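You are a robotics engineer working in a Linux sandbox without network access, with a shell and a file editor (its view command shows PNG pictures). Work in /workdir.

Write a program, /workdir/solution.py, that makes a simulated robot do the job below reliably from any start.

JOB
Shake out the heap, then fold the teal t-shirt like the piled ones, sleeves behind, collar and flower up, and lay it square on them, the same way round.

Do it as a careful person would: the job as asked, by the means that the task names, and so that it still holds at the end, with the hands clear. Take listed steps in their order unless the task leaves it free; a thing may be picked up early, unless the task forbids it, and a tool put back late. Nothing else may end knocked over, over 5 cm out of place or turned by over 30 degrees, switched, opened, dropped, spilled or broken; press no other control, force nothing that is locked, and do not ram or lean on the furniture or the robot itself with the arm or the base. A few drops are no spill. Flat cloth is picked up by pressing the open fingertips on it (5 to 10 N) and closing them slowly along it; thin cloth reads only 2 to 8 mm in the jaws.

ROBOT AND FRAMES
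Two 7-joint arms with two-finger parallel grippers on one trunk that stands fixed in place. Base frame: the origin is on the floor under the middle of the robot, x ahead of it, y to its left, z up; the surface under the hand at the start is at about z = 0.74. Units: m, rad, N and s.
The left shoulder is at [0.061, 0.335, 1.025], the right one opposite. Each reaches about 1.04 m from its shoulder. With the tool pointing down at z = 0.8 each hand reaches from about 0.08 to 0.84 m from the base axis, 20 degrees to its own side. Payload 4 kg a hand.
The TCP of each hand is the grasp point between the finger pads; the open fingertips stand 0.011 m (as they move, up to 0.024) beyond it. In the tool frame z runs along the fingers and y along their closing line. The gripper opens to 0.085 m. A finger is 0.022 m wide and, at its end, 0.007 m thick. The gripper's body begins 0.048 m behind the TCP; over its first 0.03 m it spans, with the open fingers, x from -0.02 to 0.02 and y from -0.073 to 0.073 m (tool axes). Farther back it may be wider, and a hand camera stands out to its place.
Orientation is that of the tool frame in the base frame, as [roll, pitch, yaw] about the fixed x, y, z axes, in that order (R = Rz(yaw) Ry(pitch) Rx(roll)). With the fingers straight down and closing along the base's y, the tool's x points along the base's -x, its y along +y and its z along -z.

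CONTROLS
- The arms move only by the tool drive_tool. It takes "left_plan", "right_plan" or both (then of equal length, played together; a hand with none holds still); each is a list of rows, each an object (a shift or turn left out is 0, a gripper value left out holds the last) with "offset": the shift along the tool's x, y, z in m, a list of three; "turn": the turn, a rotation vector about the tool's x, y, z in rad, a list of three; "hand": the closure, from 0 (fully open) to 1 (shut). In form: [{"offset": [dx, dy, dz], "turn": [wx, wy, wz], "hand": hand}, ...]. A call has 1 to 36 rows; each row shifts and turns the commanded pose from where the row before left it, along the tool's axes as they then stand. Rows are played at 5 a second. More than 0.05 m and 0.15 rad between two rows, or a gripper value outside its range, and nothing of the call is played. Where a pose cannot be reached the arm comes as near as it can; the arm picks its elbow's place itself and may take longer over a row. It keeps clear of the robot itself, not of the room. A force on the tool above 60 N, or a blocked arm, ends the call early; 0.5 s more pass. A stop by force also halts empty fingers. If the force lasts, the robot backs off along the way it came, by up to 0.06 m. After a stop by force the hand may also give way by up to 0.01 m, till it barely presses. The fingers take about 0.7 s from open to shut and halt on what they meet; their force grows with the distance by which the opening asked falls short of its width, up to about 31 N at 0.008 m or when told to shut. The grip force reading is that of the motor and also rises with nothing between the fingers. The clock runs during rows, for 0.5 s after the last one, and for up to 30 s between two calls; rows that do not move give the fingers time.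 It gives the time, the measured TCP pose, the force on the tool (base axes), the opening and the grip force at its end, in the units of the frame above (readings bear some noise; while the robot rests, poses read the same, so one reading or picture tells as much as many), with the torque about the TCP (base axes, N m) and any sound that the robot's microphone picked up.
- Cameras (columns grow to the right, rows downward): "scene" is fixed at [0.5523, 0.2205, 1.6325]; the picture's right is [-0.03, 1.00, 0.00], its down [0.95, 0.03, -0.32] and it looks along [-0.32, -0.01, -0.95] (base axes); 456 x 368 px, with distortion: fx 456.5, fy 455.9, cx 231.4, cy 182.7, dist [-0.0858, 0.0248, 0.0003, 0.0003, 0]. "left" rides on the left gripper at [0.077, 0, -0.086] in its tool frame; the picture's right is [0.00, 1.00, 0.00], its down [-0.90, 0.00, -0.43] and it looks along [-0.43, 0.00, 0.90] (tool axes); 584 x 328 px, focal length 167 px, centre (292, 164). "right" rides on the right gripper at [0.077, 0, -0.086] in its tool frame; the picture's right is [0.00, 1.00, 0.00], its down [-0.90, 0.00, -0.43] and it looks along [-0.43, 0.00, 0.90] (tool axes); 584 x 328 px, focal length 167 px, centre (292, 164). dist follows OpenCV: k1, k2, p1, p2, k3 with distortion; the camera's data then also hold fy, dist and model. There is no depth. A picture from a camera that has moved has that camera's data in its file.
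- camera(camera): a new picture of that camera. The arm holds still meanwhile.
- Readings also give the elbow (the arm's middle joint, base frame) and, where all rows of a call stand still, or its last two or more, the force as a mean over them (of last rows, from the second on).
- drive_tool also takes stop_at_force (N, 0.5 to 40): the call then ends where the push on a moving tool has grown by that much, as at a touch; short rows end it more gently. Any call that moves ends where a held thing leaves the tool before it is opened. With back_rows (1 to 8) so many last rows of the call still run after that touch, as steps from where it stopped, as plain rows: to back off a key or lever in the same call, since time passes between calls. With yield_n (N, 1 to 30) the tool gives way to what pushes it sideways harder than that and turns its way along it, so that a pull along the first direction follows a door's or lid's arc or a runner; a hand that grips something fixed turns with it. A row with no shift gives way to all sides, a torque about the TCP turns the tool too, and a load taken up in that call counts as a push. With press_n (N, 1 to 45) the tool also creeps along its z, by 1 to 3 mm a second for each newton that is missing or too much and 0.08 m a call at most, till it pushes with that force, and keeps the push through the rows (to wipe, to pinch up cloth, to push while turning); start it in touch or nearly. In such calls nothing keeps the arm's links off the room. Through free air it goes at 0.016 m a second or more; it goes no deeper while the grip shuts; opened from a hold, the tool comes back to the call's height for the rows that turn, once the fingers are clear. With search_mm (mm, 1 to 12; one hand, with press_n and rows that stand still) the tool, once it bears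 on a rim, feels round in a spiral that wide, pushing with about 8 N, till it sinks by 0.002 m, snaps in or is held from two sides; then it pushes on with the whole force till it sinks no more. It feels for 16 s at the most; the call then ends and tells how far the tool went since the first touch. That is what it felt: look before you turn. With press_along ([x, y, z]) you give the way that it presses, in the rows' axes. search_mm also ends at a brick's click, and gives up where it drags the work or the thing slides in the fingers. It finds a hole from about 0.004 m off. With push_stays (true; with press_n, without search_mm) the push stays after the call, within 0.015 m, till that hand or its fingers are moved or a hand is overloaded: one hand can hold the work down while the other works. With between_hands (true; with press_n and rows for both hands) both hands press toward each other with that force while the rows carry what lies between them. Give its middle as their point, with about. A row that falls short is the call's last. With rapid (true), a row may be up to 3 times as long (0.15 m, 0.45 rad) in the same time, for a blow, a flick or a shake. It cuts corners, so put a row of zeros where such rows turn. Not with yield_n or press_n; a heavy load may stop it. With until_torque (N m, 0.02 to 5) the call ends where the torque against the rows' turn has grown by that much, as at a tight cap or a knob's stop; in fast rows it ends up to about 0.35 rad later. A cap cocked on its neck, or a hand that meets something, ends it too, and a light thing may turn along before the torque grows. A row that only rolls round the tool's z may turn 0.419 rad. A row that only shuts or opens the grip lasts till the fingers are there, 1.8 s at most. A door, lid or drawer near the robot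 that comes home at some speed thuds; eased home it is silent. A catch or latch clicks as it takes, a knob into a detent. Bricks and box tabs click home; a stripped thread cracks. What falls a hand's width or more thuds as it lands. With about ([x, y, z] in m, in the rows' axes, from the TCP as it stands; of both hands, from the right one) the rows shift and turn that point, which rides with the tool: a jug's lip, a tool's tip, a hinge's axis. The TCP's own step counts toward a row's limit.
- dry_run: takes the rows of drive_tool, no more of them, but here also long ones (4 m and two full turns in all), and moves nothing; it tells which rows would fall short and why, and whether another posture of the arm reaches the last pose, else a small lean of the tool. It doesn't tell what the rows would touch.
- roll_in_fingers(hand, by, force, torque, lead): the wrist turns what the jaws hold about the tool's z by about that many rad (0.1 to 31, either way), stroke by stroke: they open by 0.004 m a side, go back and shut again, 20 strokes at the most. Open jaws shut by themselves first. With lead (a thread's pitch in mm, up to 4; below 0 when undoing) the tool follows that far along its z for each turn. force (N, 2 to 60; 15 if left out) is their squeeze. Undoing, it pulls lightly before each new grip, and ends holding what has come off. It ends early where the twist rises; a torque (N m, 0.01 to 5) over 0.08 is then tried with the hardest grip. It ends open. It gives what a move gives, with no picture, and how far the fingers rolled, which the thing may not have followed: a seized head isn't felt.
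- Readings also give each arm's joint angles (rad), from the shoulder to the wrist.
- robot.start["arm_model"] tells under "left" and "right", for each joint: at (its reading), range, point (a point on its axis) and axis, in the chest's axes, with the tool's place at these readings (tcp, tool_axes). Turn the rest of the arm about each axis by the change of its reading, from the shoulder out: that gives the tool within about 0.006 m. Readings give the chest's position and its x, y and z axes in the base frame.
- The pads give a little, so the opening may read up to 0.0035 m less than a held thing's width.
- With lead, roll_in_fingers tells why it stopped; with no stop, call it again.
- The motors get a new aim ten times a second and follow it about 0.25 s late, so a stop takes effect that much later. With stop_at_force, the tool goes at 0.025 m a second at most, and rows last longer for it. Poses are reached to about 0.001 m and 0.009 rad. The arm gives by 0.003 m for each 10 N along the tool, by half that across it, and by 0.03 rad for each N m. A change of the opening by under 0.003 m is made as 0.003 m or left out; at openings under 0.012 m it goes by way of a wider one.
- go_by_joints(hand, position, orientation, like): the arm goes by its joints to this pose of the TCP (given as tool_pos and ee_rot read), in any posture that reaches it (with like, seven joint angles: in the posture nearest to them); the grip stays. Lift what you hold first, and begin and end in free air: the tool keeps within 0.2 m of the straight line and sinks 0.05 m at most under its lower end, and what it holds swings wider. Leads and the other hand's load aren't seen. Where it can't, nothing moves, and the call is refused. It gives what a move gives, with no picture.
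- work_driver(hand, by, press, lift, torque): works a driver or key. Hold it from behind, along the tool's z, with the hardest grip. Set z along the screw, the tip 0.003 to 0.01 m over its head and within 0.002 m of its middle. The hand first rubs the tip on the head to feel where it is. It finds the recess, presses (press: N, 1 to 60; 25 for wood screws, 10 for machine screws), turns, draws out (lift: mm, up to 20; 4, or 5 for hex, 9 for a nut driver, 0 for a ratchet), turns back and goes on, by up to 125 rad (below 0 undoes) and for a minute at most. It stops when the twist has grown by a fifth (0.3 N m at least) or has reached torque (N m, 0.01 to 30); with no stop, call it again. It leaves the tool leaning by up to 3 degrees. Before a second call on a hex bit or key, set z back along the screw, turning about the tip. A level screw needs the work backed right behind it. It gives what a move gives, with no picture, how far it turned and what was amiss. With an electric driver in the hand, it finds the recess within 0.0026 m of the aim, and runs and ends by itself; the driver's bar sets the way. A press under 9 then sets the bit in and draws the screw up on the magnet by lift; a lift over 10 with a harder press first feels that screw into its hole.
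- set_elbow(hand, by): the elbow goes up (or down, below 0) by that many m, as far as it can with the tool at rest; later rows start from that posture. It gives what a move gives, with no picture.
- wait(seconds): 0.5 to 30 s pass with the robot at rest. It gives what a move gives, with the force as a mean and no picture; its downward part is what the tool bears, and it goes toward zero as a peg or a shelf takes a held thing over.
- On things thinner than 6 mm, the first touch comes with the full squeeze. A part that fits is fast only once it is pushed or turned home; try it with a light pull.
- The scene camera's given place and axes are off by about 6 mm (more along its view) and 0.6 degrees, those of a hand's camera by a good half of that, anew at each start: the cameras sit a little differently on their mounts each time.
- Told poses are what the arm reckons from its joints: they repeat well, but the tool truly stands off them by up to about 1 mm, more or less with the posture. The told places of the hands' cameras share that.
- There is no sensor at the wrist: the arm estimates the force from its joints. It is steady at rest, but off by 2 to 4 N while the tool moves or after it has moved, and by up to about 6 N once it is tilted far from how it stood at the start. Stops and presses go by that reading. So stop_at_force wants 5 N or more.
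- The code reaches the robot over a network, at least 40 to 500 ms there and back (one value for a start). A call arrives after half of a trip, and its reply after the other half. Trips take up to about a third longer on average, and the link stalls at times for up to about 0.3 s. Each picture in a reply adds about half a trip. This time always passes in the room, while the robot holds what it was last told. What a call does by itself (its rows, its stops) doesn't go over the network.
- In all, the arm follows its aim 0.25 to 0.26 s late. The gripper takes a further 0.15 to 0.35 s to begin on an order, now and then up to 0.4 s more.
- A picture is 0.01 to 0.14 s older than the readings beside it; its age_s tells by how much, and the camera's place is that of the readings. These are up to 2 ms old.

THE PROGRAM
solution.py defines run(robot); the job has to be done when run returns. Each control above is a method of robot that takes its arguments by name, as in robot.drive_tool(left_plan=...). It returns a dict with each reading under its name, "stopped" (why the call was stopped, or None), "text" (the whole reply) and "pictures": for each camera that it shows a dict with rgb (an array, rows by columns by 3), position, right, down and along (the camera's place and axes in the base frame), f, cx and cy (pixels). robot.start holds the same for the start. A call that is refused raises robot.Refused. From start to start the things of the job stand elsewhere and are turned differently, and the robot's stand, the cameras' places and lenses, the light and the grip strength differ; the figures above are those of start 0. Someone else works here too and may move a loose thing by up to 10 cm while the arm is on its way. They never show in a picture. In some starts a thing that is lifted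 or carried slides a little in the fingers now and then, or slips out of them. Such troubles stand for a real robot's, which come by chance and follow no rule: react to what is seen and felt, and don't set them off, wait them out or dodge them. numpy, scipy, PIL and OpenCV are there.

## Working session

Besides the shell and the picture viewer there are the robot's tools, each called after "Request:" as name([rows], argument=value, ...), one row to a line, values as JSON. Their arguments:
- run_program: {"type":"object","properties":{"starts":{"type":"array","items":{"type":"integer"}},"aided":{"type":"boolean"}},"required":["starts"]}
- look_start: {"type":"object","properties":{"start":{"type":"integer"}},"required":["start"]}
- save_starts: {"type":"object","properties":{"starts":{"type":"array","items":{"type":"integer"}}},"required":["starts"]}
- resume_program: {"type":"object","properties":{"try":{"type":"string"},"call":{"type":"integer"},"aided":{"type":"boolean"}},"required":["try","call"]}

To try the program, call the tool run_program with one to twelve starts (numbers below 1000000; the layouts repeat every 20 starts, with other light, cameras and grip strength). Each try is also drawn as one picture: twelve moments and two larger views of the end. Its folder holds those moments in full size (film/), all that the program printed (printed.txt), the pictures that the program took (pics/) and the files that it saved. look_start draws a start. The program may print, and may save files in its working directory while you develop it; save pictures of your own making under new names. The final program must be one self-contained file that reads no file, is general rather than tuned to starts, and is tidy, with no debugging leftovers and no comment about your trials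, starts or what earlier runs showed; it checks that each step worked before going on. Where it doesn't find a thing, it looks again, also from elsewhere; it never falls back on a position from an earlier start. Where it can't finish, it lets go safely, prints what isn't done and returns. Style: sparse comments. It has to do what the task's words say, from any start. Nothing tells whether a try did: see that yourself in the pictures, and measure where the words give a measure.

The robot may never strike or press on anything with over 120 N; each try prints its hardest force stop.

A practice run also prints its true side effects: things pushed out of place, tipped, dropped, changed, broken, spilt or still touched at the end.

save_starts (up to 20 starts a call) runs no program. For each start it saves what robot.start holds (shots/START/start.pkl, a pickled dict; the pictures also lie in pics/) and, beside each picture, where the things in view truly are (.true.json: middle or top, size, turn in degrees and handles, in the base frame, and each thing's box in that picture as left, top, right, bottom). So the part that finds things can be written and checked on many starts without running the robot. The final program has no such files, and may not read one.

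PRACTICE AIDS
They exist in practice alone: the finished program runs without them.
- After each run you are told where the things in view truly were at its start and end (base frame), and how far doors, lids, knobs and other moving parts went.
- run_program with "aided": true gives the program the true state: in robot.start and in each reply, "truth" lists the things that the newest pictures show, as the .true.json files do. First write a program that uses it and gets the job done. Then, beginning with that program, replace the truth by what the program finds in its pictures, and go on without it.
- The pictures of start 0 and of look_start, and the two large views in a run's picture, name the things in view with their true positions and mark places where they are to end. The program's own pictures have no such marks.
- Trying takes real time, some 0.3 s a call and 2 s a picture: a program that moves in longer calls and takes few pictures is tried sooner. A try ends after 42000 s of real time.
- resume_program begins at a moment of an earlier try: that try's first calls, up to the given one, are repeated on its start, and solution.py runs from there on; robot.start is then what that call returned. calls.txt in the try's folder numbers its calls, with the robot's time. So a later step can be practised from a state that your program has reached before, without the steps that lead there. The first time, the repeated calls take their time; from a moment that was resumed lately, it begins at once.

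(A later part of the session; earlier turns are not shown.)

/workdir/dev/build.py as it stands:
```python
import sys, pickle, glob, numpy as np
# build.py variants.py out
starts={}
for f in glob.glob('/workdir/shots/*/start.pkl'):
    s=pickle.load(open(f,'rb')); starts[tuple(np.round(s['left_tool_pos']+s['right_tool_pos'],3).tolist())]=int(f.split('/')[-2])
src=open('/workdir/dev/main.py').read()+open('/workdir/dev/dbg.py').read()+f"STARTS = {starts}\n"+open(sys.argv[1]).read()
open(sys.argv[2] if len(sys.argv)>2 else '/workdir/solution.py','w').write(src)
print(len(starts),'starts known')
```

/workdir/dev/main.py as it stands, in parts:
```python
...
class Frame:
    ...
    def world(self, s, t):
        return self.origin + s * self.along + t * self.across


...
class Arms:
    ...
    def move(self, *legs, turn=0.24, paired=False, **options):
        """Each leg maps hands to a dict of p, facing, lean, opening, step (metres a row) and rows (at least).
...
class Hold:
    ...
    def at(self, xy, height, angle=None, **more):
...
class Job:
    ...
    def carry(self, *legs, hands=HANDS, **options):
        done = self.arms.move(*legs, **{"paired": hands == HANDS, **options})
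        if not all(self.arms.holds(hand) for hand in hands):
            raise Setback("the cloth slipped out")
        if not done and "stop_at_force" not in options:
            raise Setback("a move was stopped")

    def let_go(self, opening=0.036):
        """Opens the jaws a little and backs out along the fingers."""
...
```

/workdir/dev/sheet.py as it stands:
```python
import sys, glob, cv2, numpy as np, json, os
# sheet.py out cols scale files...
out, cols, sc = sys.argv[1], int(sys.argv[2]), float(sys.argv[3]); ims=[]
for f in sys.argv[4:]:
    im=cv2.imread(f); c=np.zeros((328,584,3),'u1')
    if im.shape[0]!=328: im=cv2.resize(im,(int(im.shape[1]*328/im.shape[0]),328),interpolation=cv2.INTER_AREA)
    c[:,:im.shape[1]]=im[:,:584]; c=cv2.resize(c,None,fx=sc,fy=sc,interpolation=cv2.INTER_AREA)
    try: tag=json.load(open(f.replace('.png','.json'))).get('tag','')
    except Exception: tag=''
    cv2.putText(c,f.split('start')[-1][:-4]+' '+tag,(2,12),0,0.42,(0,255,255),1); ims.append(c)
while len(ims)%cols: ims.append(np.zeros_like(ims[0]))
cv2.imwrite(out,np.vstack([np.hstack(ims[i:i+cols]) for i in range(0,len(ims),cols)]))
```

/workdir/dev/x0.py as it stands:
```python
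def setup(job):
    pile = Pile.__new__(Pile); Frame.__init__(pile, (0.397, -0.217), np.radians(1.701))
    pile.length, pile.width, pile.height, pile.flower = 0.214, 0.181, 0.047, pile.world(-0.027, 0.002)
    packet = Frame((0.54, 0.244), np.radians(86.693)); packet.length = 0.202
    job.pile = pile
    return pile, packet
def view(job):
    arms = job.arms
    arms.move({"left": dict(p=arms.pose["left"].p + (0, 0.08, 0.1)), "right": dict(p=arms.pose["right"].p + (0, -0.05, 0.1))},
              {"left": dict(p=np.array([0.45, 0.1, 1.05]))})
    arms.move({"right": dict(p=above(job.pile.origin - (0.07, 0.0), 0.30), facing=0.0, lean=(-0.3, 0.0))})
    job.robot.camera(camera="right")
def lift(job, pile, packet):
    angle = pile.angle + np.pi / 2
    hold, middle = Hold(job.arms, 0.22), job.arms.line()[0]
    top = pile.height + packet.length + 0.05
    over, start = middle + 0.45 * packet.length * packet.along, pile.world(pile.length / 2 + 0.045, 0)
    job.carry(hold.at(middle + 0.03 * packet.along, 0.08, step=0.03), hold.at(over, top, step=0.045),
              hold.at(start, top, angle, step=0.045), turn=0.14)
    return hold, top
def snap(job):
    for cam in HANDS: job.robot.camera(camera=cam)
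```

```bash
cd /workdir; sed -n 318,690p dev/main.py
```

```text
        lean = lean - nudge
    while too_near(hand, pose.p, lean) and norm(lean + nudge) < 1.6:
        lean = lean + nudge
    while by_wall(pose.p, lean) and lean[1] > -0.8:
        lean = lean - (0.0, 0.01)
    return pose._replace(lean=lean)


def easy_lean(hand, p):
    return reachable(hand, Pose(p, 0.0, np.zeros(2)), 0.69 if p[2] > TABLE + 0.15 else REACH, 1.8).lean


def easy_facing(hand, xy, angle):
    """Of the two equal ways to set the jaws, the one nearer the middle of the wrist's range."""
    return azimuth(hand, xy) + wrap(angle - azimuth(hand, xy), np.pi)


def plan_grip(hand, xy, facing, lean=(0.0, 0.0)):
    """The grip nearest the wished one that the arm reaches with both fingertips on the table."""
    if xy[1] > LEFT_LIMIT + 0.03:
        raise Setback("the cloth lies too near the wall")
    wished = float(np.dot(lean, toward(facing)))
    options = [(abs(tilt - wished) + abs(swing), facing + swing, tilt)
               for swing in np.arange(-15, 16) * 0.1 for tilt in wished + np.arange(-16, 17) * 0.05]
    for _, angle, tilt in sorted(options):
        if not any(test(hand, above(xy, FINGERTIP), tilt * toward(angle)) for test in (too_far, too_near)):
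            return Grip(np.asarray(xy, float), angle, tilt * toward(angle))
    raise Setback(f"the {hand} hand cannot reach the cloth")


def line_angle(left, right):
    """Heading from the right hand to the left, which never points to the right."""
    return np.pi / 2 + wrap(heading(left - right) - np.pi / 2)


def between(start, end, part, paired):
    if part == 0:
        return start
    poses = {hand: Pose(*(a + (b - a) * part for a, b in zip(start[hand], end[hand]))) for hand in start}
    if paired and len(poses) == 2:
        ends = [(line_angle(at["left"].p, at["right"].p), norm((at["left"].p - at["right"].p)[:2]))
                for at in (start, end)]
        angle, span = (a + (b - a) * part for a, b in zip(*ends))
        middle = (poses["left"].p + poses["right"].p)[:2] / 2
        for hand, side in SIDE.items():
            poses[hand].p[:2] = middle + side * span / 2 * toward(angle)
    return {hand: reachable(hand, pose) for hand, pose in poses.items()}


class Arms:
    def __init__(self, robot):
        self.robot, self.state, self.pose = robot, robot.start, {}
        for hand in HANDS:
            self.read_pose(hand)

    def read_pose(self, hand):
        p = np.array(self.state[hand + "_tool_pos"], float)
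        axes = Rot.from_euler("xyz", self.state[hand + "_ee_rot"]).as_matrix()
        lean = unit(-axes[:2, 2]) * np.arccos(np.clip(-axes[2, 2], -1, 1))
        near = azimuth(hand, p) - SIDE[hand] * self.state[hand + "_joint angles"][6]
        if hand in self.pose:
            near = self.pose[hand].facing
        self.pose[hand] = Pose(p, near + wrap(heading(lean_turn(lean).inv().apply(axes[:, 0])) - near), lean)

    def holds(self, hand):
        return 0.0012 < self.state[hand + "_gripper_width"] < 0.03

    def call(self, control, **arguments):
        try:
            self.state = getattr(self.robot, control)(**arguments)
        except self.robot.Refused as refusal:
            for hand in HANDS:
                self.read_pose(hand)
            raise Setback(f"a move was refused: {refusal}")
        return not self.state["stopped"]

    def go_by_joints(self, hand, pose):
        """Takes up the home posture with the wrist rolled to the pose; rows would swing the elbow out."""
        rpy = Rot.from_matrix(tool_axes(pose)).as_euler("xyz")
        like = POSTURE[hand] + [SIDE[hand] * (azimuth(hand, pose.p) - pose.facing)]
        self.call("go_by_joints", hand=hand, position=pose.p.tolist(), orientation=rpy.tolist(), like=like)
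        self.pose[hand] = pose
        self.read_pose(hand)

    def play(self, rows, **options):
        """rows: for each row, hand -> (pose, opening or None). True if all of them were played."""
        for first in range(0, len(rows), 36):
            plans, rapid = {}, False
            for row in rows[first:first + 36]:
                for hand, (pose, opening) in row.items():
                    axes = tool_axes(self.pose[hand])
                    offset = axes.T @ (pose.p - self.pose[hand].p)
                    turn = Rot.from_matrix(axes.T @ tool_axes(pose)).as_rotvec()
                    entry = {"offset": offset.tolist(), "turn": turn.tolist()}
                    if opening is not None:
                        entry["hand"] = float(np.clip(1 - opening / FULL_OPENING, 0, 1))
                    plans.setdefault(hand + "_plan", []).append(entry)
                    rapid = rapid or norm(offset) > 0.0499 or norm(turn) > 0.1499
                    self.pose[hand] = pose
            done = self.call("drive_tool", **plans, **options, **({"rapid": True} if rapid else {}))
            for hand in rows[0]:
                if not done or "press_n" in options or norm(self.state[hand + "_tool_pos"] - self.pose[hand].p) > 0.015:
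                    self.read_pose(hand)
            if not done:
                return False
        return True

    def move(self, *legs, turn=0.24, paired=False, **options):
        """Each leg maps hands to a dict of p, facing, lean, opening, step (metres a row) and rows (at least).

        Paired hands swing round their common middle, so their distance changes evenly.
        """
        now = {hand: self.pose[hand] for hand in HANDS if any(hand in leg for leg in legs)}
        rows = []
        for leg in legs:
            goal = dict(now)
            for hand, way in leg.items():
                p = np.asarray(way.get("p", now[hand].p), float)
                lean = way.get("lean", easy_lean(hand, p) if "p" in way else now[hand].lean)
                goal[hand] = reachable(hand, Pose(p, way.get("facing", now[hand].facing), lean))
            step = min(way.get("step", 0.07) for way in leg.values())
            for count in range(max(way.get("rows", 1) for way in leg.values()), 200):
                path = [between(now, goal, k / count, paired) for k in range(count + 1)]
                if all(norm(b[hand].p - a[hand].p) <= step + 1e-6 and
                       np.hypot(b[hand].facing - a[hand].facing, norm(b[hand].lean - a[hand].lean)) <= turn
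                       for a, b in zip(path, path[1:]) for hand in now):
                    break
            rows += [{hand: (pose, leg.get(hand, {}).get("opening")) for hand, pose in poses.items()}
                     for poses in path[1:]]
            now = goal
        return self.play(rows, **options)

    def line(self):
        """Middle, heading from the right hand to the left, and distance of the two hands."""
        left, right = self.pose["left"].p, self.pose["right"].p
        return (left + right)[:2] / 2, line_angle(left, right), norm(left - right)


class Hold:
    """Both hands on a level line, each keeping its facing relative to that line."""

    def __init__(self, arms, spread=None):
        _, self.angle, self.span = arms.line()
        self.twist = {hand: np.pi * round((arms.pose[hand].facing - self.angle) / np.pi) for hand in HANDS}
        self.spread = spread

    def at(self, xy, height, angle=None, **more):
        self.angle = self.angle if angle is None else angle
        leg = {}
        for hand, side in SIDE.items():
            out = side * toward(self.angle)
            leg[hand] = dict(p=above(xy + out * self.span / 2, height), facing=self.angle + self.twist[hand], **more)
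            if self.spread is not None:
                leg[hand]["lean"] = self.spread * out
        return leg


def line_grips(spots, end_spots, end_angle, spread=0.0):
    """Grips that close across the line between the hands and keep the wrists in range until the end."""
    angle = line_angle(spots["left"], spots["right"])
    grips = {}
    for hand, side in SIDE.items():
        roll = max(angle - azimuth(hand, spots[hand]), end_angle - azimuth(hand, end_spots[hand]))
        twist = -np.pi if roll > 2.8 else 0.0
        grips[hand] = plan_grip(hand, spots[hand], angle + twist, side * spread * toward(angle))
    return grips


# The job

JAWS, WIDE_JAWS = 0.046, 0.056
INSET = 0.016
LAYER = 0.002
# Height and share of the opening, row by row: the fingertips reach farther as they close.
CLOSING = [(-0.004, 1.0), (-0.004, 0.5), (-0.0026, 0.5), (-0.0026, 0.0), (0.001, 0.0)]
# A fold takes up cloth, so the hands stop this much short of the mirror image.
SHORT_FIRST, SHORT_SECOND, SHORT_HEM = {"left": 0.032, "right": 0.022}, {"left": 0.018, "right": 0.018}, 0.033
LAST_RESTART, PATIENCE = 850.0, 1300.0


class Job:
    def __init__(self, robot):
        self.robot, self.arms = robot, Arms(robot)
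        self.mat, self.pile, self.patch = {}, None, None
        self.held_edge, self.shakes, self.over_pile = None, 0, False
        self.looked_again, self.flaw = False, None

    def expect(self, good, trouble):
        """With no time left to begin anew, a flaw is only noted."""
        log("check", trouble, good)
        self.flaw = None if good else trouble
        if not good and self.arms.state["time_s"] < LAST_RESTART:
            raise Setback(trouble)

    # Looking

    def look(self, camera):
        pic = self.robot.camera(camera=camera)["pictures"][camera]
        if camera not in self.mat:
            self.mat[camera] = mat_colour(pic)
        return pic, teal(pic, self.mat[camera])

    def get_ready(self):
        arms = self.arms
        for hand in ("right", "left"):
            if abs(arms.pose[hand].facing - azimuth(hand, arms.pose[hand].p)) > 2.0:
                arms.go_by_joints(hand, REST[hand])
        self.rest()
        for hand in HANDS:
            self.look(hand)

    def rest(self):
        """Takes both hands up and away, and keeps the elbows from wandering toward the wall."""
        arms = self.arms
        rise = {hand: dict(p=np.append(pose.p[:2], max(pose.p[2], TABLE + 0.14)), lean=pose.lean)
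                for hand, pose in arms.pose.items()}
        home = {hand: dict(p=REST[hand].p, lean=REST[hand].lean, opening=FULL_OPENING,
                           facing=np.clip(REST[hand].facing, pose.facing - 0.7, pose.facing + 0.7))
                for hand, pose in arms.pose.items()}
        arms.move(rise, home, paired=True)
        for hand, slack in (("left", 0.4), ("right", 0.8)):
            pose, shoulder = arms.pose[hand], arms.state[hand + "_joint angles"][0]
            if (abs(shoulder - POSTURE[hand][0]) > slack or abs(pose.facing - REST[hand].facing) > 0.05
                    or norm(pose.p - REST[hand].p) > 0.02):
                arms.go_by_joints(hand, REST[hand])

    def flower_near(self, xy, height):
        pic, mask = self.look("right")
        found = flowered(to_map(pic, mask, height))
        return (pic, *min(found, key=lambda f: norm(f[1] - xy))) if found else None

    def look_over(self, xy, height):
        self.arms.move({"right": dict(p=above(xy - (0.07, 0.0), 0.30), facing=0.0, lean=(-0.3, 0.0))})
        return self.flower_near(xy, height)

    def find_pile(self):
        """The pile's height comes from two views of its flower, its outline from straight above."""
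        height = 0.05
        for y in (-0.08, -0.35, 0.1):
            first = self.look_over(np.array([0.44, y]), height)
            if first is None:
                continue
            second = self.look_over(first[2] + (0.0, -0.2 if y > first[2][1] else 0.2), height)
            if second is None:
                continue
            slopes = [(flower - np.array(pic["position"])[:2]) / (pic["position"][2] - TABLE - height)
                      for pic, _, flower in (first, second)]
            gap = slopes[0] - slopes[1]
            measured = height + float((first[2] - second[2]) @ gap / (gap @ gap))
            if 0.01 < measured < 0.12 and self.measure_pile(second[1].middle, measured):
                return
        raise Setback("the pile was not found")

    def measure_pile(self, xy, height):
        top = self.look_over(xy, height)
        if top is not None:
            self.pile = Pile(top[1], top[2], height)
            log("pile", self.pile.origin, np.degrees(self.pile.angle), self.pile.length, self.pile.width, height)
        return top is not None

    def survey(self, height=0.006):
        """Finds the shirt from the resting hands; a pile that has been moved is measured again first."""
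        self.rest()
        seen = self.flower_near(self.pile.flower, self.pile.height)
        log("pile seen", seen and seen[2] - self.pile.flower)
        if seen and not self.over_pile and 0.025 < norm(seen[2] - self.pile.flower) < 0.15:
            self.measure_pile(seen[1].middle, self.pile.height)
            self.rest()
        for camera in HANDS:
            pic, mask = self.look(camera)
            found = blobs(to_map(pic, self.pile.blank(pic, mask), height), 0.008)
            if found:
                self.patch = Patch(found[0], to_map(pic, white(pic, self.mat[camera]), height))
                return self.patch
        raise Setback("the shirt was not found")

    def drift(self, hand, xy, height):
        """How far the cloth round xy lies from where it was seen before, by a look from close by."""
        pic, mask = self.look(hand)
        now = ndimage.binary_fill_holes(to_map(pic, self.pile.blank(pic, mask), height))
        (i, j), half, most = to_cell(xy), 20, 6
        before, now = (np.pad(m, half + most).astype(np.float32) for m in (self.patch.mask, now))
        window = before[i + most:i + most + 2 * half + 1, j + most:j + most + 2 * half + 1]
        size = 2 * (half + most) + 1
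        misfit = cv2.matchTemplate(now[i:i + size, j:j + size], window, cv2.TM_SQDIFF) / window.size
        shifts = np.moveaxis(np.indices(misfit.shape), 0, -1) - most
        best = np.unravel_index((misfit + 0.0006 * (shifts ** 2).sum(2)).argmin(), misfit.shape)
        log("drift", hand, -CELL * shifts[best], float(misfit[best]))
        if misfit[best] > 0.2 and not self.looked_again:
            self.looked_again = True
            raise Setback("the shirt has moved")
        return -CELL * shifts[best]

    # Handling

    def press_shut(self, hands, jaws):
        self.arms.play([{hand: (self.arms.pose[hand], opening) for hand in hands}
                        for opening in (None, None, None, None, 0.6 * jaws, 0.0)], press_n=7)

    def pinch(self, grips, jaws=JAWS, layers=1):
        """Presses the open fingertips on the cloth and closes them along it."""
        arms = self.arms

        def over(height, **more):
            return {hand: dict(p=above(xy, height + 0.011 * np.sin(norm(lean))) + FINGERTIP * tool_up(lean),
                               facing=facing, lean=lean, **more) for hand, (xy, facing, lean) in todo.items()}

        for hand, grip in grips.items():
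            if norm(arms.pose[hand].p - REST[hand].p) < 0.02 and grip.facing < REST[hand].facing - 0.7:
                arms.go_by_joints(hand, REST[hand]._replace(facing=grip.facing))
        todo = grips
        arms.move(over(0.11, opening=jaws), paired=True)
        grips = todo = {hand: grip._replace(xy=grip.xy + self.drift(hand, grip.xy, 0.003 + 0.003 * layers))
                        for hand, grip in grips.items()}
        self.looked_again = False
        on_board = any(self.pile.near(grip.xy, 0.08) for grip in grips.values())
        thick = LAYER * (layers - 1)
        for feel in (on_board, True, True):
            if feel:
                if any(arms.state[hand + "_gripper_width"] < jaws - 0.005 for hand in todo):
                    arms.move(over(0.02 + thick), over(0.02 + thick, opening=jaws + 0.012))
                arms.move(over(thick, step=0.02), stop_at_force=6)
                self.press_shut(todo, jaws)
            else:
                arms.move(over(0.012 + thick, step=0.04),
                          *(over(height + thick, opening=part * jaws) for height, part in CLOSING))
            todo = {hand: grip for hand, grip in todo.items() if not arms.holds(hand)}
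            if not todo:
                return grips
        raise Setback("the cloth could not be pinched")

    def carry(self, *legs, hands=HANDS, **options):
        done = self.arms.move(*legs, **{"paired": hands == HANDS, **options})
        if not all(self.arms.holds(hand) for hand in hands):
            raise Setback("the cloth slipped out")
        if not done and "stop_at_force" not in options:
            raise Setback("a move was stopped")

    def let_go(self, opening=0.036):
        """Opens the jaws a little and backs out along the fingers."""
        arms = self.arms

        def back(distance, **more):
            return {hand: dict(p=pose.p - distance * tool_axes(pose)[:, 2], lean=pose.lean, **more)
                    for hand, pose in arms.pose.items()}

        arms.move(back(0.0, opening=opening), back(0.06, step=0.03))

    def put_down(self):
        """Draws out on the mat whatever still hangs in a hand, and opens both."""
        arms = self.arms
        self.held_edge = None
        holding = [hand for hand in HANDS if arms.holds(hand)]
        if holding and (self.over_pile or arms.pose[holding[0]].p[2] > TABLE + 0.1):
            hand = holding[0]
            spots = {"left": {"left": (0.64, 0.30), "right": (0.44, -0.02)},
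                     "right": {"left": (0.44, 0.45), "right": (0.62, 0.20)}}[hand]
            rise = {h: dict(p=np.append(pose.p[:2], max(pose.p[2], TABLE + 0.3)), opening=None if h == hand else 0.06)
                    for h, pose in arms.pose.items()}
            arms.move(rise, {h: dict(p=above(xy, 0.46)) for h, xy in spots.items()}, paired=True)
            self.held_edge = Frame(np.subtract(spots[hand], (0.26, 0.0)), 0.0)
            arms.move({hand: dict(p=above(spots[hand], 0.3))}, {hand: dict(p=above(self.held_edge.origin, 0.07))})
        self.let_go(FULL_OPENING)

    def fetch(self, xy, height):
        """The right hand brings the shirt back to the mat from the pile or from beside it."""
        grip = plan_grip("right", xy, azimuth("right", xy))
        self.arms.move({"right": dict(p=above(xy, 0.18), facing=grip.facing, lean=grip.lean, opening=WIDE_JAWS)})
        self.arms.move({"right": dict(p=above(xy, height + FINGERTIP), lean=grip.lean, step=0.02)}, stop_at_force=6)
        self.press_shut(["right"], WIDE_JAWS)
        self.carry({"right": dict(p=above(xy, 0.35))}, hands=["right"])
        self.put_down()
```

```bash
cd /workdir; ls runs; ls runs/018*/ runs/018*/pics; cat dev/dbg.py; cat dev/ends.py
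```

```text
003_start0
004_start0
004_start1
004_start14
004_start19
004_start2
004_start3
004_start4
004_start5
004_start6
004_start7
004_start8
004_start9
005_start0
005_start1
005_start2
005_start3
005_start7
005_start9
006_start0
006_start1
006_start2
007_start3
007_start5
007_start7
008_start0
008_start1
008_start3
008_start6
008_start7
008_start9
009_start12
009_start13
009_start2
009_start4
009_start5
009_start8
011_start110
011_start111
011_start115
011_start116
011_start117
011_start118
013_start100
013_start101
013_start103
013_start107
013_start114
013_start119
014_start202
014_start204
014_start205
014_start206
014_start208
014_start209
015_start122
015_start130
015_start131
015_start132
015_start133
015_start135
016_start200
016_start201
016_start203
016_start207
016_start214
016_start216
017_start141
017_start142
017_start147
017_start154
017_start156
017_start159
018_start154
runs/018_start154/:
c002_left.json
c002_left.png
c003_right.json
c003_right.png
c005_left.json
c005_left.png
c006_right.json
c006_right.png
c008_left.json
c008_left.png
c009_right.json
c009_right.png
c012_right.json
c012_right.png
c017_right.json
c017_right.png
c022_right.json
c022_right.png
calls.txt
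film
film.png
log.txt
pics
printed.txt
solution.py

runs/018_start154/pics:
112_left.json
112_left.png
113_right.json
113_right.png
115_left.json
115_left.png
116_right.json
116_right.png
119_left.json
119_left.png
120_right.json
120_right.png
123_right.json
123_right.png
129_right.json
129_right.png
134_right.json
134_right.png


import json, time, sys, traceback
class Enough(Exception): pass
class Spy:
    """Development wrapper: logs every call to log.txt."""
    def __init__(self, robot):
        self._r = robot; self.start = robot.start; self.Refused = robot.Refused
        self._n = 0; self._t0 = time.time(); self._f = open("log.txt", "a", buffering=1); self.truth = None; self.t = 0
        self._truth(robot.start)
    def note(self, *a):
        def fmt(x):
            if isinstance(x, dict): return "{" + ", ".join(f"{k}: {fmt(v)}" for k, v in x.items()) + "}"
            if isinstance(x, (np.ndarray, float, np.floating, tuple)): return str(np.round(np.asarray(x, float), 3).tolist())
            return str(x)
        self._f.write("# " + " ".join(fmt(x) for x in a) + "\n")
    def _truth(self, r):
        for t in r.get("truth", []) or []:
            if t["name"] == "teal t-shirt": self.truth = t; return t
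    def __getattr__(self, name):
        def call(**kw):
            if time.time() - self._t0 > OPT.get("real", 1e9): raise Enough()
            f = sys._getframe(1); names = []
            while f and len(names) < 11: names.append(f.f_code.co_name); f = f.f_back
            tag = "/".join([n for n in names if n not in ("call", "_run_code", "_run_module_as_main", "rest", "play", "move", "look", "carry", "run", "main_run", "<dictcomp>", "<module>", "flatten", "attempt", "flower_near", "<listcomp>", "<genexpr>")][:3][::-1])
            r = getattr(self._r, name)(**kw); self._n += 1; self.t = r.get("time_s") or self.t
            s = f"{self._n} t={self.t} rt={time.time()-self._t0:.0f} [{tag}] {name} "
            if name == "camera":
                cam = kw["camera"]; pic = r["pictures"][cam]; fn = f"c{self._n:03d}_{cam}"
                cv2.imwrite(fn + ".png", np.ascontiguousarray(pic["rgb"][:, :, ::-1]))
                meta = {k: (v.tolist() if hasattr(v, "tolist") else v) for k, v in pic.items() if k != "rgb"}
                t = self._truth(r); meta["truth"] = r.get("truth"); meta["tag"] = tag
                meta["hands"] = self.__dict__.get("_hands")
                json.dump(meta, open(fn + ".json", "w"))
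                s += cam
                if t: s += f" own={t['own_corners']} neck={t.get('neck')} open={t['lies_open']} top={t['top_z']}"
            else:
                s += " ".join(f"{k}={len(v) if k.endswith('plan') else v}" for k, v in kw.items() if k not in ("like", "position", "orientation"))
                if r.get("stopped"): s += " STOP " + r["stopped"][:110]
                extra = [l for l in r["text"].split("\n") if l and not l.startswith(("time_s", "left_", "right_", "left joints", "right joints", "chest", "stopped"))]
                if extra: s += " || " + " | ".join(extra)[:400]
                if "left_tool_pos" in r:
                    self._hands = {h: [r[h + "_tool_pos"], r[h + "_ee_rot"], r[h + "_gripper_width"]] for h in HANDS}
                    for h in HANDS:
                        if h + "_plan" in kw or kw.get("hand") == h:
                            want = JOB[0].arms.pose[h] if JOB else None
                            err = ""
                            if want is not None and name == "drive_tool":
                                da = Rot.from_matrix(tool_axes(want).T @ Rot.from_euler("xyz", r[h + "_ee_rot"]).as_matrix()).magnitude()
                                err = f" err={np.round(1000*(r[h+'_tool_pos']-want.p)).astype(int).tolist()},{da:.2f}"
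                            s += f"\n      {h[0]} p={np.round(r[h+'_tool_pos'],3).tolist()}{err} F={r[h+'_force']} w={r[h+'_gripper_width']} g={r[h+'_gripper_force']} q={np.round(r[h+'_joint angles'],1).tolist()} e={np.round(r[h+'_elbow'],2).tolist()}"
            self._f.write(s + "\n")
            if name == "drive_tool" and not OPT.get("blind"):
                held = [h for h in HANDS if 0.001 < r[h + "_gripper_width"] < 0.025]
                if held and "shake_out" not in tag and "stretch" not in tag:
                    cams = held if "pinch" in tag else ["scene"] + held[-1:]
                    if any(k in tag for k in ("spread", "next_corners")): cams = ["scene"] if "pinch" not in tag else []
                    for cam in cams: self.camera(camera=cam)
            return r
        return call
SPY, JOB, OPT = [], [], {}
def log(*a): SPY[0].note(*a)
def run(robot):
    spy = Spy(robot); SPY[:] = [spy]
    key = tuple(np.round(list(robot.start["left_tool_pos"]) + list(robot.start["right_tool_pos"]), 3).tolist())
    OPT.clear(); OPT.update(VARIANTS.get("all", {})); OPT.update(VARIANTS.get(STARTS.get(key), {}))
    globals().update({k: v for k, v in OPT.items() if k.isupper()})
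    log("options", STARTS.get(key), str(OPT))
    job = Job(spy); JOB[:] = [job]
    try:
        trouble = OPT.get("main", Job.run)(job)
        log("END", trouble); print("end:", trouble)
    except Setback as e:
        log("NOT DONE", e); print("Not done:", e)
        job.put_down(); job.survey()
    except Enough:
        log("ENOUGH"); print("time cap")
    except Exception:
        log(traceback.format_exc()); print(traceback.format_exc()[-400:])
import sys,glob,re,os; sys.path.insert(0,'/workdir/dev')
from common import load
import numpy as np, cv2
ns={}; exec(open('/workdir/solution.py').read(),ns); globals().update({k:v for k,v in ns.items() if not k.startswith('__')})
def height(fs,mat):
    a,b=load(fs[2]),load(fs[3]); h=0.05
    r=[flowered(to_map(p,teal(p,mat),h))[0][1] for p in (a,b)]
    sl=[(f-np.array(p['position'])[:2])/(p['position'][2]-TABLE-h) for p,f in zip((a,b),r)]
    g=sl[0]-sl[1]; return h+float((r[0]-r[1])@g/(g@g))
def pairs(d):
    fs=sorted(glob.glob(d+'/c*_right.png'))
    if fs and os.path.exists(d+'/log.txt'):
        mat=mat_colour(load(fs[0])); m=re.findall(r'# pile \[.*\] \S+ \S+ \S+ (\S+)',open(d+'/log.txt').read())
        if not m: return
        h=float(m[0]); last=None
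        for f in fs:
            p=load(f)
            if 'measure_pile' in p.get('tag',''): last=f
            if 'check_pile' in p.get('tag','') and last: yield mat,h,last,f
    elif os.path.isdir(d+'/pics') and not fs:
        fs=sorted(glob.glob(d+'/pics/*_right.png')); mat=mat_colour(load(fs[1])); h=height(fs,mat)
        over=[f for f in fs if abs(load(f)['along'][0]+0.148)<0.02 and abs(load(f)['position'][2]-1.144)<0.005][3:]
        for m,c in zip(over[::2],over[1::2]): yield mat,h,m,c
if __name__=='__main__':
    ims=[]
    for d in sys.argv[2:]:
        for mat,h,m,c in pairs(d):
            p=load(m); pile=Pile(*flowered(to_map(p,teal(p,mat),h))[0],h)
            p=load(c); fl=flowered(to_map(p,teal(p,mat),h+0.022))
            if not fl: print(d,c[-13:],'none'); continue
            pa,f=fl[0]; s,t=pile.local(pa.xy)
            beyond = max(np.abs(s).max() - pile.length / 2, np.abs(t).max() - pile.width / 2)
            excess = max(np.ptp(s) - pile.length, np.ptp(t) - pile.width)
            sq=len(s)*CELL**2/np.ptp(s)/np.ptp(t)
            rect=cv2.minAreaRect(pa.xy.astype('f4')); own=len(s)*CELL**2/rect[1][0]/rect[1][1]; ang=(rect[2]-np.degrees(pile.angle)+45)%90-45
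            al,aside=np.subtract(pile.local(f),pile.local(pile.flower))
            s2,t2=Frame(pile.origin,pile.angle+np.radians(ang)).local(pa.xy); st=np.arange(-0.08,0.081,0.01)
            out=[(k*t2).max()-np.median([(k*t2)[np.abs(s2-x)<0.005].max() for x in st]) for k in (1,-1)]
            print(d[5:],c[-13:-10],f'beyond {beyond:.3f} excess {excess:.3f} sq {sq:.3f} own {own:.3f} ang {ang:5.1f} along {al:6.3f} aside {aside:6.3f} out {max(out):.3f} size {np.ptp(s2):.3f} {np.ptp(t2):.3f}')
            res=0.001; S,T=np.meshgrid(np.arange(0.14,-0.14,-res),np.arange(0.125,-0.125,-res),indexing='ij')
            P=pile.origin+S[...,None]*pile.along+T[...,None]*pile.across; U,V=project(p,np.dstack([P,np.full_like(S,TABLE+h+0.022)]))
            im=cv2.remap(p['rgb'],U,V,cv2.INTER_CUBIC); im=np.clip(im*(135/np.percentile(im[100:200,90:180,1],40)),0,255).astype('u1')
            cv2.putText(im,d[5:].replace('start','')+f' {sq:.2f} {own:.2f} {max(out)*1000:.0f}',(4,14),0,0.5,(255,255,255),1); ims.append(im)
    while len(ims)%6: ims.append(ims[0]*0)
    cv2.imwrite(sys.argv[1],np.vstack([np.hstack(ims[i:i+6]) for i in range(0,len(ims),6)])[...,::-1])
```

```bash
cd /workdir; python3 dev/sheet.py /tmp/e18.png 3 1.0 runs/018_start154/c002_left.png runs/018_start154/c003_right.png runs/018_start154/c005_left.png runs/018_start154/c006_right.png runs/018_start154/c008_left.png runs/018_start154/c009_right.png runs/018_start154/c012_right.png runs/018_start154/c017_right.png runs/018_start154/c022_right.png; python3 dev/ends.py /tmp/ends17.png runs/017_* runs/016_* runs/015_*; cat runs/018_start154/printed.txt | tail -20
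```

```text
017_start141 104 beyond 0.001 excess 0.001 sq 0.881 own 0.891 ang   2.8 along  0.017 aside -0.009 out 0.007 size 0.214 0.183
017_start142 092 beyond 0.012 excess 0.001 sq 0.893 own 0.894 ang   0.2 along -0.008 aside -0.002 out 0.004 size 0.215 0.178
017_start147 092 beyond 0.010 excess 0.002 sq 0.901 own 0.903 ang   0.6 along  0.001 aside  0.006 out 0.004 size 0.216 0.183
017_start154 092 beyond 0.009 excess 0.010 sq 0.886 own 0.895 ang   4.3 along  0.013 aside -0.001 out 0.004 size 0.223 0.180
017_start156 125 beyond 0.010 excess 0.007 sq 0.900 own 0.904 ang   3.0 along -0.003 aside  0.006 out 0.006 size 0.210 0.188
017_start159 094 beyond 0.005 excess 0.001 sq 0.915 own 0.920 ang  -2.4 along  0.013 aside -0.007 out 0.004 size 0.215 0.179
016_start200 159 beyond 0.005 excess 0.001 sq 0.895 own 0.920 ang   2.8 along  0.008 aside -0.002 out 0.005 size 0.215 0.174
016_start201 132 beyond 0.006 excess 0.011 sq 0.839 own 0.914 ang   5.8 along  0.013 aside -0.004 out 0.002 size 0.225 0.178
016_start201 282 beyond 0.015 excess 0.017 sq 0.839 own 0.854 ang   2.2 along  0.022 aside -0.003 out 0.009 size 0.233 0.187
016_start201 540 beyond 0.014 excess 0.011 sq 0.866 own 0.892 ang   4.1 along -0.000 aside  0.009 out 0.007 size 0.214 0.191
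016_start203 118 beyond 0.002 excess 0.001 sq 0.894 own 0.904 ang  -3.6 along  0.007 aside  0.003 out 0.005 size 0.213 0.178
016_start207 134 beyond 0.017 excess 0.022 sq 0.858 own 0.862 ang  -0.7 along  0.008 aside  0.001 out 0.013 size 0.213 0.204
016_start214 133 beyond 0.010 excess 0.007 sq 0.871 own 0.882 ang  -1.9 along  0.026 aside  0.002 out 0.012 size 0.216 0.188
016_start216 207 beyond 0.008 excess 0.002 sq 0.880 own 0.884 ang  -4.1 along  0.018 aside -0.013 out 0.009 size 0.210 0.184
015_start122 137 beyond 0.015 excess 0.009 sq 0.877 own 0.883 ang   2.7 along  0.013 aside  0.006 out 0.006 size 0.223 0.190
015_start122 305 beyond 0.010 excess -0.000 sq 0.912 own 0.918 ang  -1.1 along -0.004 aside  0.007 out 0.005 size 0.214 0.178
015_start130 105 beyond 0.012 excess 0.012 sq 0.877 own 0.898 ang   3.7 along -0.009 aside  0.008 out 0.005 size 0.217 0.194
015_start130 224 beyond 0.006 excess -0.005 sq 0.911 own 0.913 ang   0.8 along -0.004 aside -0.001 out 0.006 size 0.210 0.171
015_start131 092 beyond 0.013 excess 0.019 sq 0.874 own 0.882 ang   4.6 along  0.018 aside  0.001 out 0.005 size 0.232 0.200
015_start132 092 beyond 0.009 excess 0.008 sq 0.912 own 0.917 ang  -0.7 along -0.004 aside  0.006 out 0.004 size 0.213 0.189
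015_start132 198 beyond 0.013 excess 0.007 sq 0.872 own 0.890 ang   4.2 along -0.001 aside  0.011 out 0.005 size 0.218 0.184
015_start133 105 beyond 0.020 excess 0.012 sq 0.906 own 0.911 ang   0.6 along  0.015 aside -0.021 out 0.008 size 0.224 0.192
015_start133 212 beyond 0.027 excess 0.032 sq 0.884 own 0.896 ang   3.1 along  0.031 aside -0.014 out 0.008 size 0.246 0.174
015_start135 172 beyond 0.004 excess 0.007 sq 0.888 own 0.908 ang   2.9 along  0.013 aside -0.027 out 0.005 size 0.221 0.173
015_start135 321 beyond 0.006 excess 0.011 sq 0.893 own 0.903 ang   2.5 along  0.011 aside -0.007 out 0.006 size 0.212 0.193
end: None
```

View /tmp/e18.png

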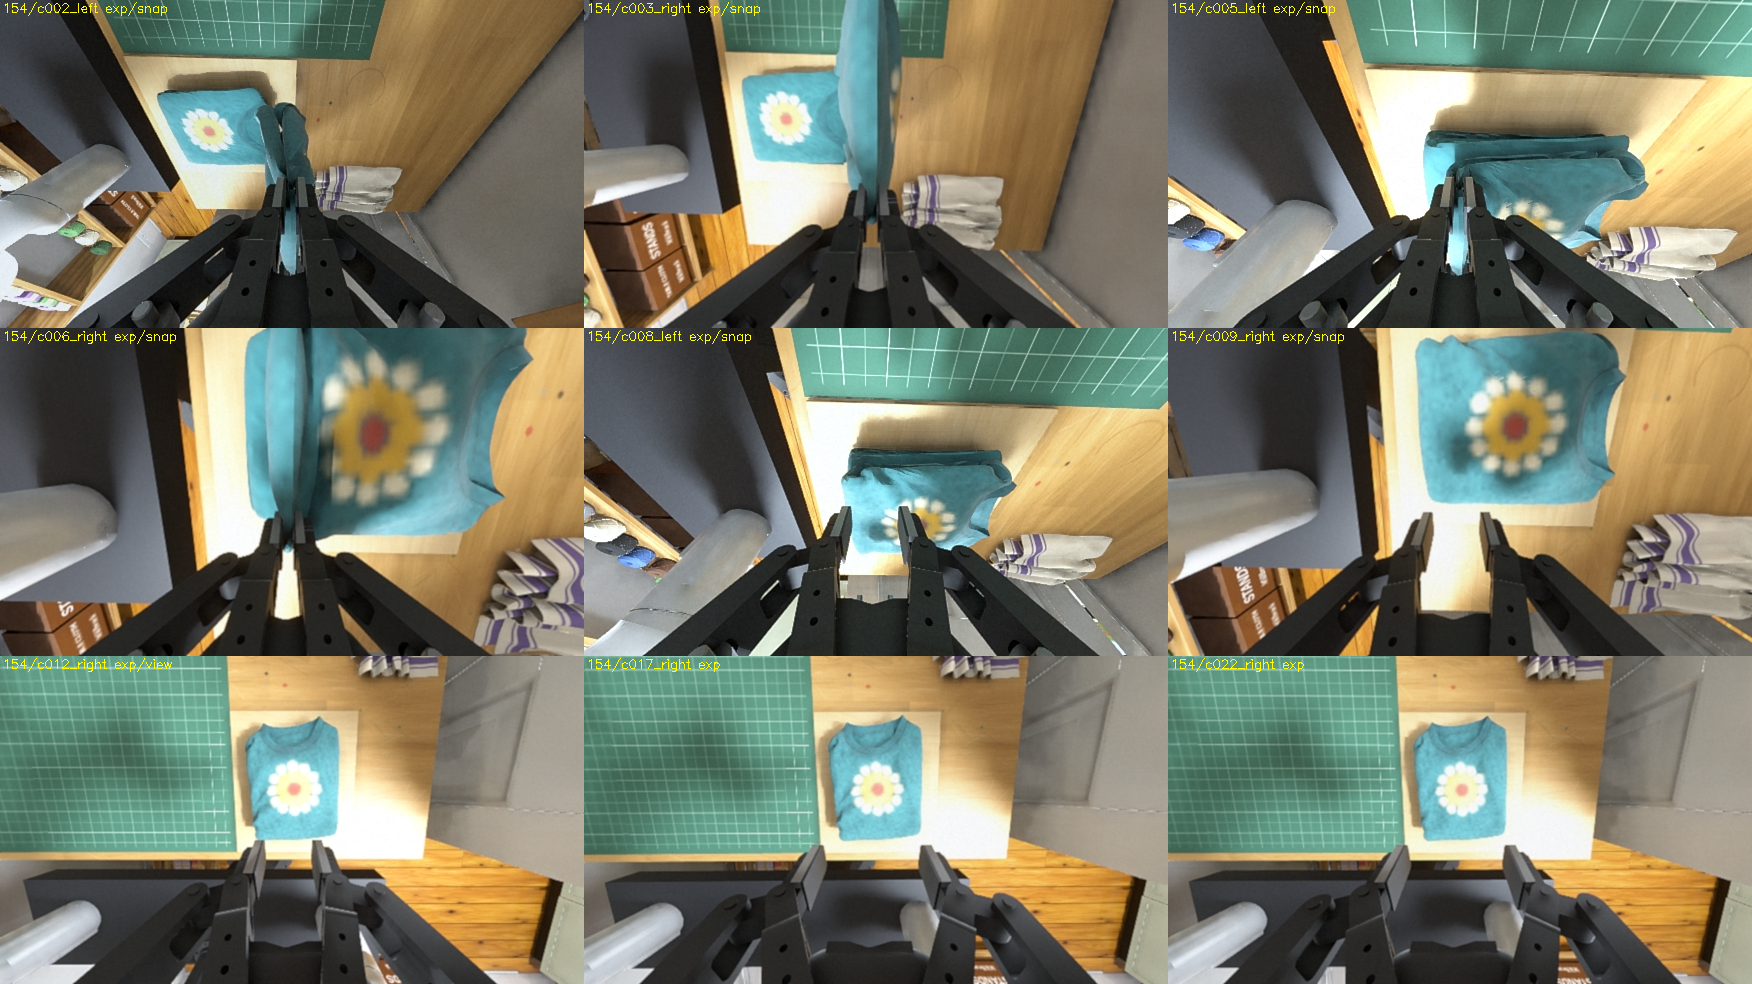

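View /tmp/ends17.png

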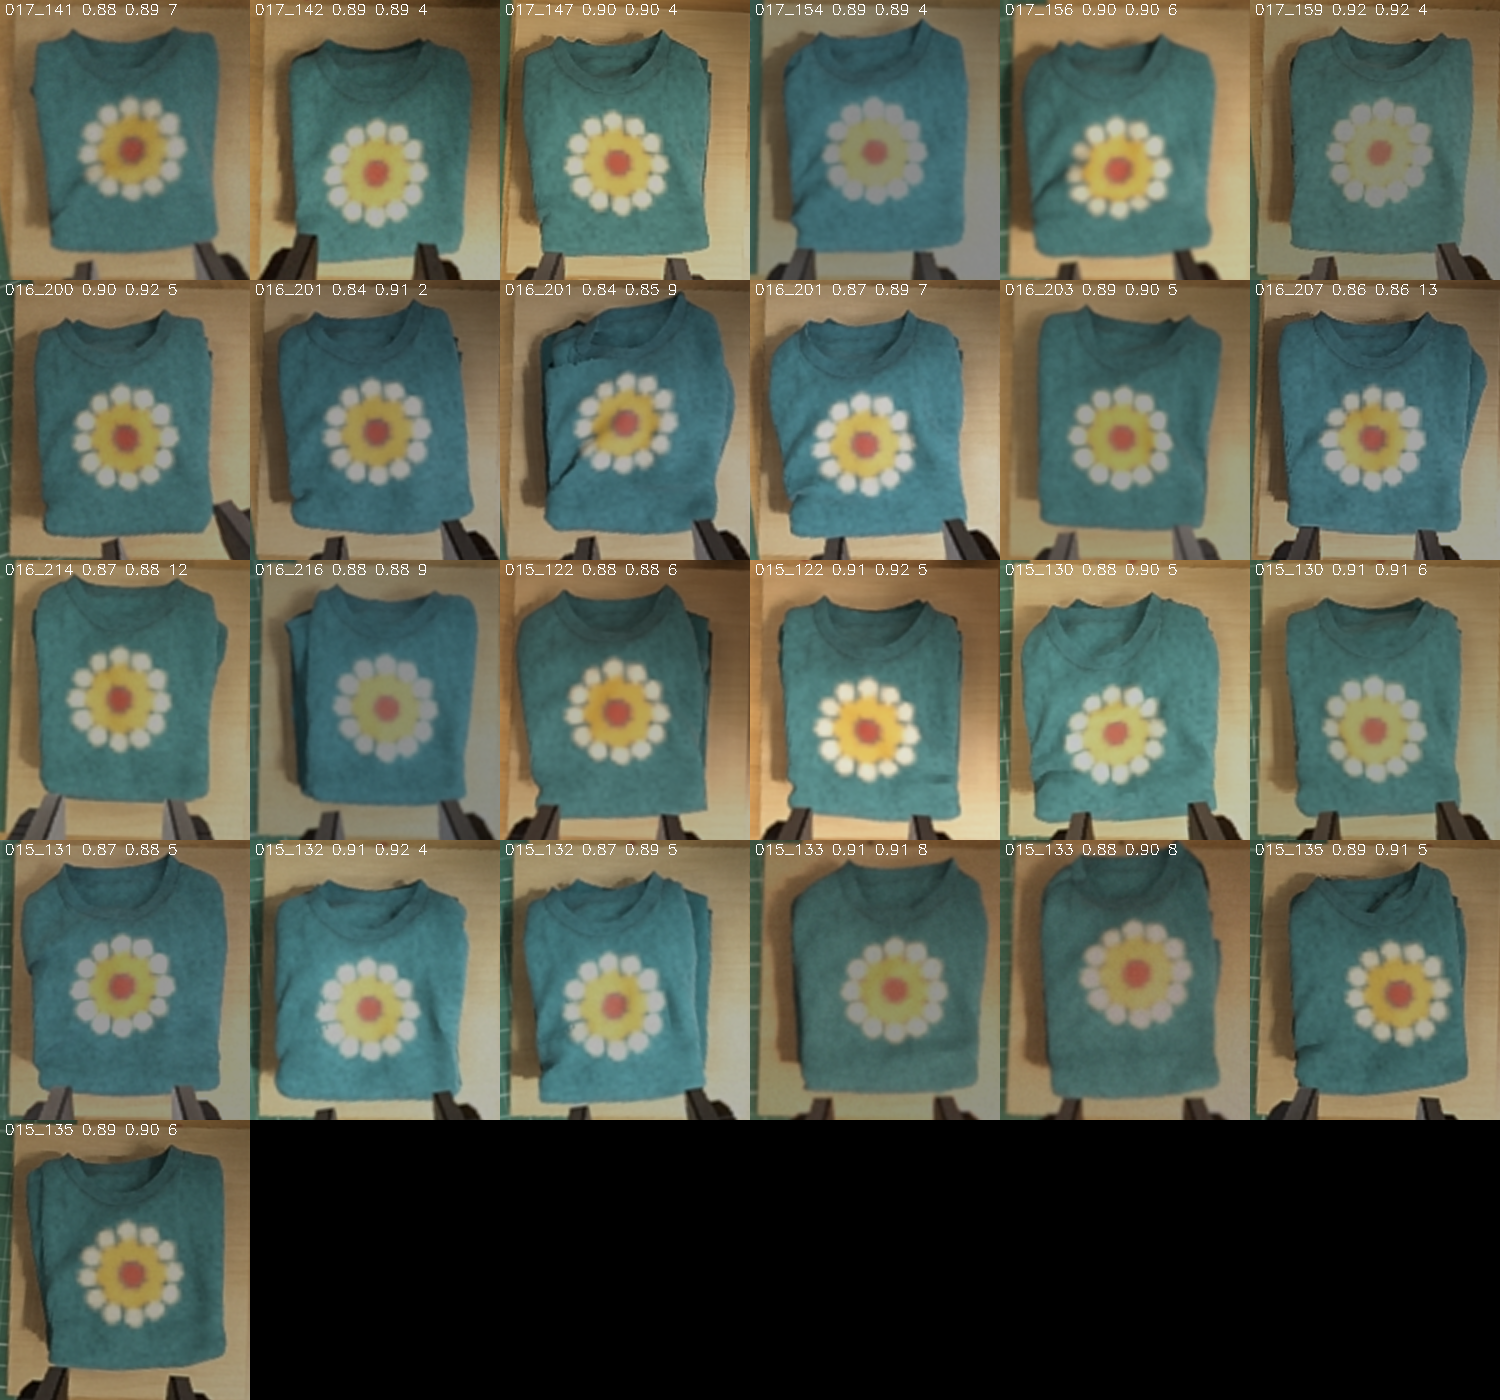

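```bash
cd /workdir; cat dev/x0.py > dev/x.py; cat >> dev/x.py <<'EOF'
def exp(job):
    pile, packet = setup(job); arms = job.arms
    hold, top = lift(job, pile, packet)
    end = 0.025 - packet.length / 2
    job.carry(hold.at(pile.world(pile.length / 2 + 0.028, -0.004), top - 0.05, step=0.03),
              hold.at(pile.world(end + 0.04, -0.004), pile.height + 0.081, step=0.04),
              hold.at(pile.world(end, -0.004), pile.height + 0.063, step=0.02))
    snap(job)
    arms.move(hold.at(pile.world(end, -0.004), pile.height + 0.063, opening=0.036),
              hold.at(pile.world(end - 0.05, -0.004), pile.height + 0.063, step=0.017))
    snap(job)
    job.let_go()
    snap(job)
    view(job)
VARIANTS = {"all": dict(real=9000, blind=True, main=exp)}
EOF
python3 dev/build.py dev/x.py
```

```text
32 starts known
```

Request:
resume_program(try="017_start154", call=86, aided=true)

```text
start 154: the program ran to its end; ended at 224 s after 13 calls; force stops 0; side effects: none; picture: runs/019_start154/film.png
truly, at the start (base frame, m): teal t-shirt middle [0.432, 0.317, 0.772], its own corners (two of the hem, then the upper outer ends) [[0.511, 0.321, 0.741], [0.439, 0.312, 0.741], [0.383, 0.415, 0.741], [0.487, 0.24, 0.741]], the middle of its top edge [0.348, 0.339, 0.745], 20% lying open; folded teal t-shirt middle [0.399, -0.221, 0.78], turned -89.0 degrees; folded teal t-shirt middle [0.398, -0.229, 0.759], turned -91.0 degrees; pile board middle [0.398, -0.226, 0.744], turned -90.0 degrees
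truly, at the end (base frame, m): teal t-shirt middle [0.384, -0.223, 0.807], its own corners (two of the hem, then the upper outer ends) [[0.464, -0.202, 0.803], [0.473, -0.259, 0.797], [0.428, -0.234, 0.798], [0.436, -0.205, 0.814]], the middle of its top edge [0.502, -0.22, 0.792], 27% lying open; folded teal t-shirt middle [0.399, -0.221, 0.78], turned -89.0 degrees; folded teal t-shirt middle [0.398, -0.229, 0.759], turned -91.0 degrees; pile board middle [0.398, -0.226, 0.744], turned -90.0 degrees
end: None
```

```bash
cd /workdir; d=runs/019_start154; python3 dev/sheet.py /tmp/e19.png 3 1.0 $d/c*.png; cat $d/log.txt | cut -c1-260
```

```text
# options None {'real': 9000, 'blind': True, 'main': <function exp at 0x7f9884136ca0>}
1 t=211.3 rt=344 [exp/lift] drive_tool left_plan=24 right_plan=24
      l p=[0.548, -0.137, 1.04] err=[1, 3, 2],0.00 F=[0.8, -1.9, -0.7] w=0.0073 g=13.9 q=[0.7, 0.9, -0.0, 0.6, -0.2, 1.6, -2.3] e=[0.31, 0.13, 1.3]
      r p=[0.554, -0.285, 1.038] err=[3, 1, -1],0.00 F=[-0.4, 0.1, -0.1] w=0.0069 g=18.9 q=[-0.3, 0.5, -0.5, 1.3, -0.0, 1.4, 1.5] e=[0.25, -0.4, 1.39]
2 t=214.8 rt=574 [exp] drive_tool left_plan=11 right_plan=11
      l p=[0.32, -0.15, 0.85] err=[1, 1, 1],0.00 F=[1.8, -1.4, 0.0] w=0.0073 g=13.7 q=[1.0, 0.6, -0.0, 1.7, -0.2, 0.7, -2.5] e=[0.2, 0.12, 1.36]
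      r p=[0.324, -0.297, 0.849] err=[1, -1, -1],0.00 F=[0.1, -0.5, 0.3] w=0.0069 g=18.1 q=[-0.6, 0.3, -0.5, 2.3, -0.1, 0.5, 1.8] e=[0.17, -0.41, 1.42]
3 t=214.8 rt=583 [exp/snap] camera left own=[[0.463, -0.202, 0.804], [0.473, -0.259, 0.797], [0.428, -0.234, 0.798], [0.435, -0.205, 0.814]] neck=[0.502, -0.22, 0.793] open=0.23 top=0.851
4 t=214.8 rt=599 [exp/snap] camera right own=[[0.463, -0.202, 0.804], [0.473, -0.259, 0.797], [0.428, -0.234, 0.798], [0.435, -0.205, 0.814]] neck=[0.502, -0.22, 0.793] open=0.23 top=0.851
5 t=217.0 rt=693 [exp] drive_tool left_plan=4 right_plan=4
      l p=[0.27, -0.151, 0.851] err=[1, 1, 1],0.00 F=[2.4, -2.0, 0.6] w=0.0363 g=0.1 q=[1.1, 0.6, -0.0, 1.7, -0.1, 0.6, -2.6] e=[0.18, 0.12, 1.37]
      r p=[0.275, -0.298, 0.85] err=[2, 0, 0],0.00 F=[-0.1, -0.4, -0.1] w=0.0356 g=0.1 q=[-0.7, 0.3, -0.6, 2.5, -0.2, 0.5, 1.8] e=[0.14, -0.4, 1.43]
6 t=217.0 rt=700 [exp/snap] camera left own=[[0.464, -0.202, 0.803], [0.473, -0.259, 0.797], [0.428, -0.234, 0.798], [0.436, -0.205, 0.814]] neck=[0.502, -0.22, 0.792] open=0.27 top=0.833
7 t=217.0 rt=709 [exp/snap] camera right own=[[0.464, -0.202, 0.803], [0.473, -0.259, 0.797], [0.428, -0.234, 0.798], [0.436, -0.205, 0.814]] neck=[0.502, -0.22, 0.792] open=0.27 top=0.833
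8 t=218.5 rt=721 [exp/let_go] drive_tool left_plan=3 right_plan=3
      l p=[0.269, -0.137, 0.91] err=[0, 1, 1],0.00 F=[1.9, -1.6, -0.5] w=0.0363 g=0.1 q=[1.1, 0.5, -0.0, 1.7, -0.1, 0.7, -2.6] e=[0.16, 0.16, 1.4]
      r p=[0.275, -0.311, 0.908] err=[1, 0, 0],0.01 F=[-0.3, -0.2, -0.4] w=0.0356 g=0.0 q=[-0.8, 0.1, -0.6, 2.4, -0.3, 0.8, 2.0] e=[0.07, -0.35, 1.45]
9 t=218.5 rt=724 [exp/snap] camera left own=[[0.464, -0.202, 0.803], [0.473, -0.259, 0.797], [0.428, -0.234, 0.798], [0.436, -0.205, 0.814]] neck=[0.502, -0.22, 0.792] open=0.27 top=0.833
10 t=218.5 rt=726 [exp/snap] camera right own=[[0.464, -0.202, 0.803], [0.473, -0.259, 0.797], [0.428, -0.234, 0.798], [0.436, -0.205, 0.814]] neck=[0.502, -0.22, 0.792] open=0.27 top=0.833
11 t=221.4 rt=733 [exp/view] drive_tool left_plan=6 right_plan=6 rapid=True
      l p=[0.449, 0.1, 1.05] err=[-1, 0, 0],0.00 F=[2.7, 0.1, -1.0] w=0.0363 g=0.0 q=[0.7, 0.3, 0.2, 1.4, -0.1, 1.4, -2.1] e=[0.18, 0.25, 1.42]
      r p=[0.276, -0.362, 1.008] err=[2, -1, -1],0.00 F=[-0.2, -0.3, -0.7] w=0.0356 g=0.0 q=[-0.8, -0.2, -0.5, 2.1, -0.1, 1.2, 1.9] e=[-0.0, -0.27, 1.44]
12 t=223.7 rt=738 [exp/view] drive_tool right_plan=7 rapid=True
      r p=[0.329, -0.217, 1.04] err=[2, 0, 0],0.01 F=[-1.1, -0.6, -2.2] w=0.0356 g=0.1 q=[-1.1, -0.6, -0.9, 2.1, -0.6, 1.2, 0.4] e=[-0.05, -0.1, 1.36]
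13 t=223.7 rt=741 [exp/view] camera right own=[[0.464, -0.202, 0.803], [0.473, -0.259, 0.797], [0.428, -0.234, 0.798], [0.436, -0.205, 0.814]] neck=[0.502, -0.22, 0.792] open=0.27 top=0.833
# END None
```

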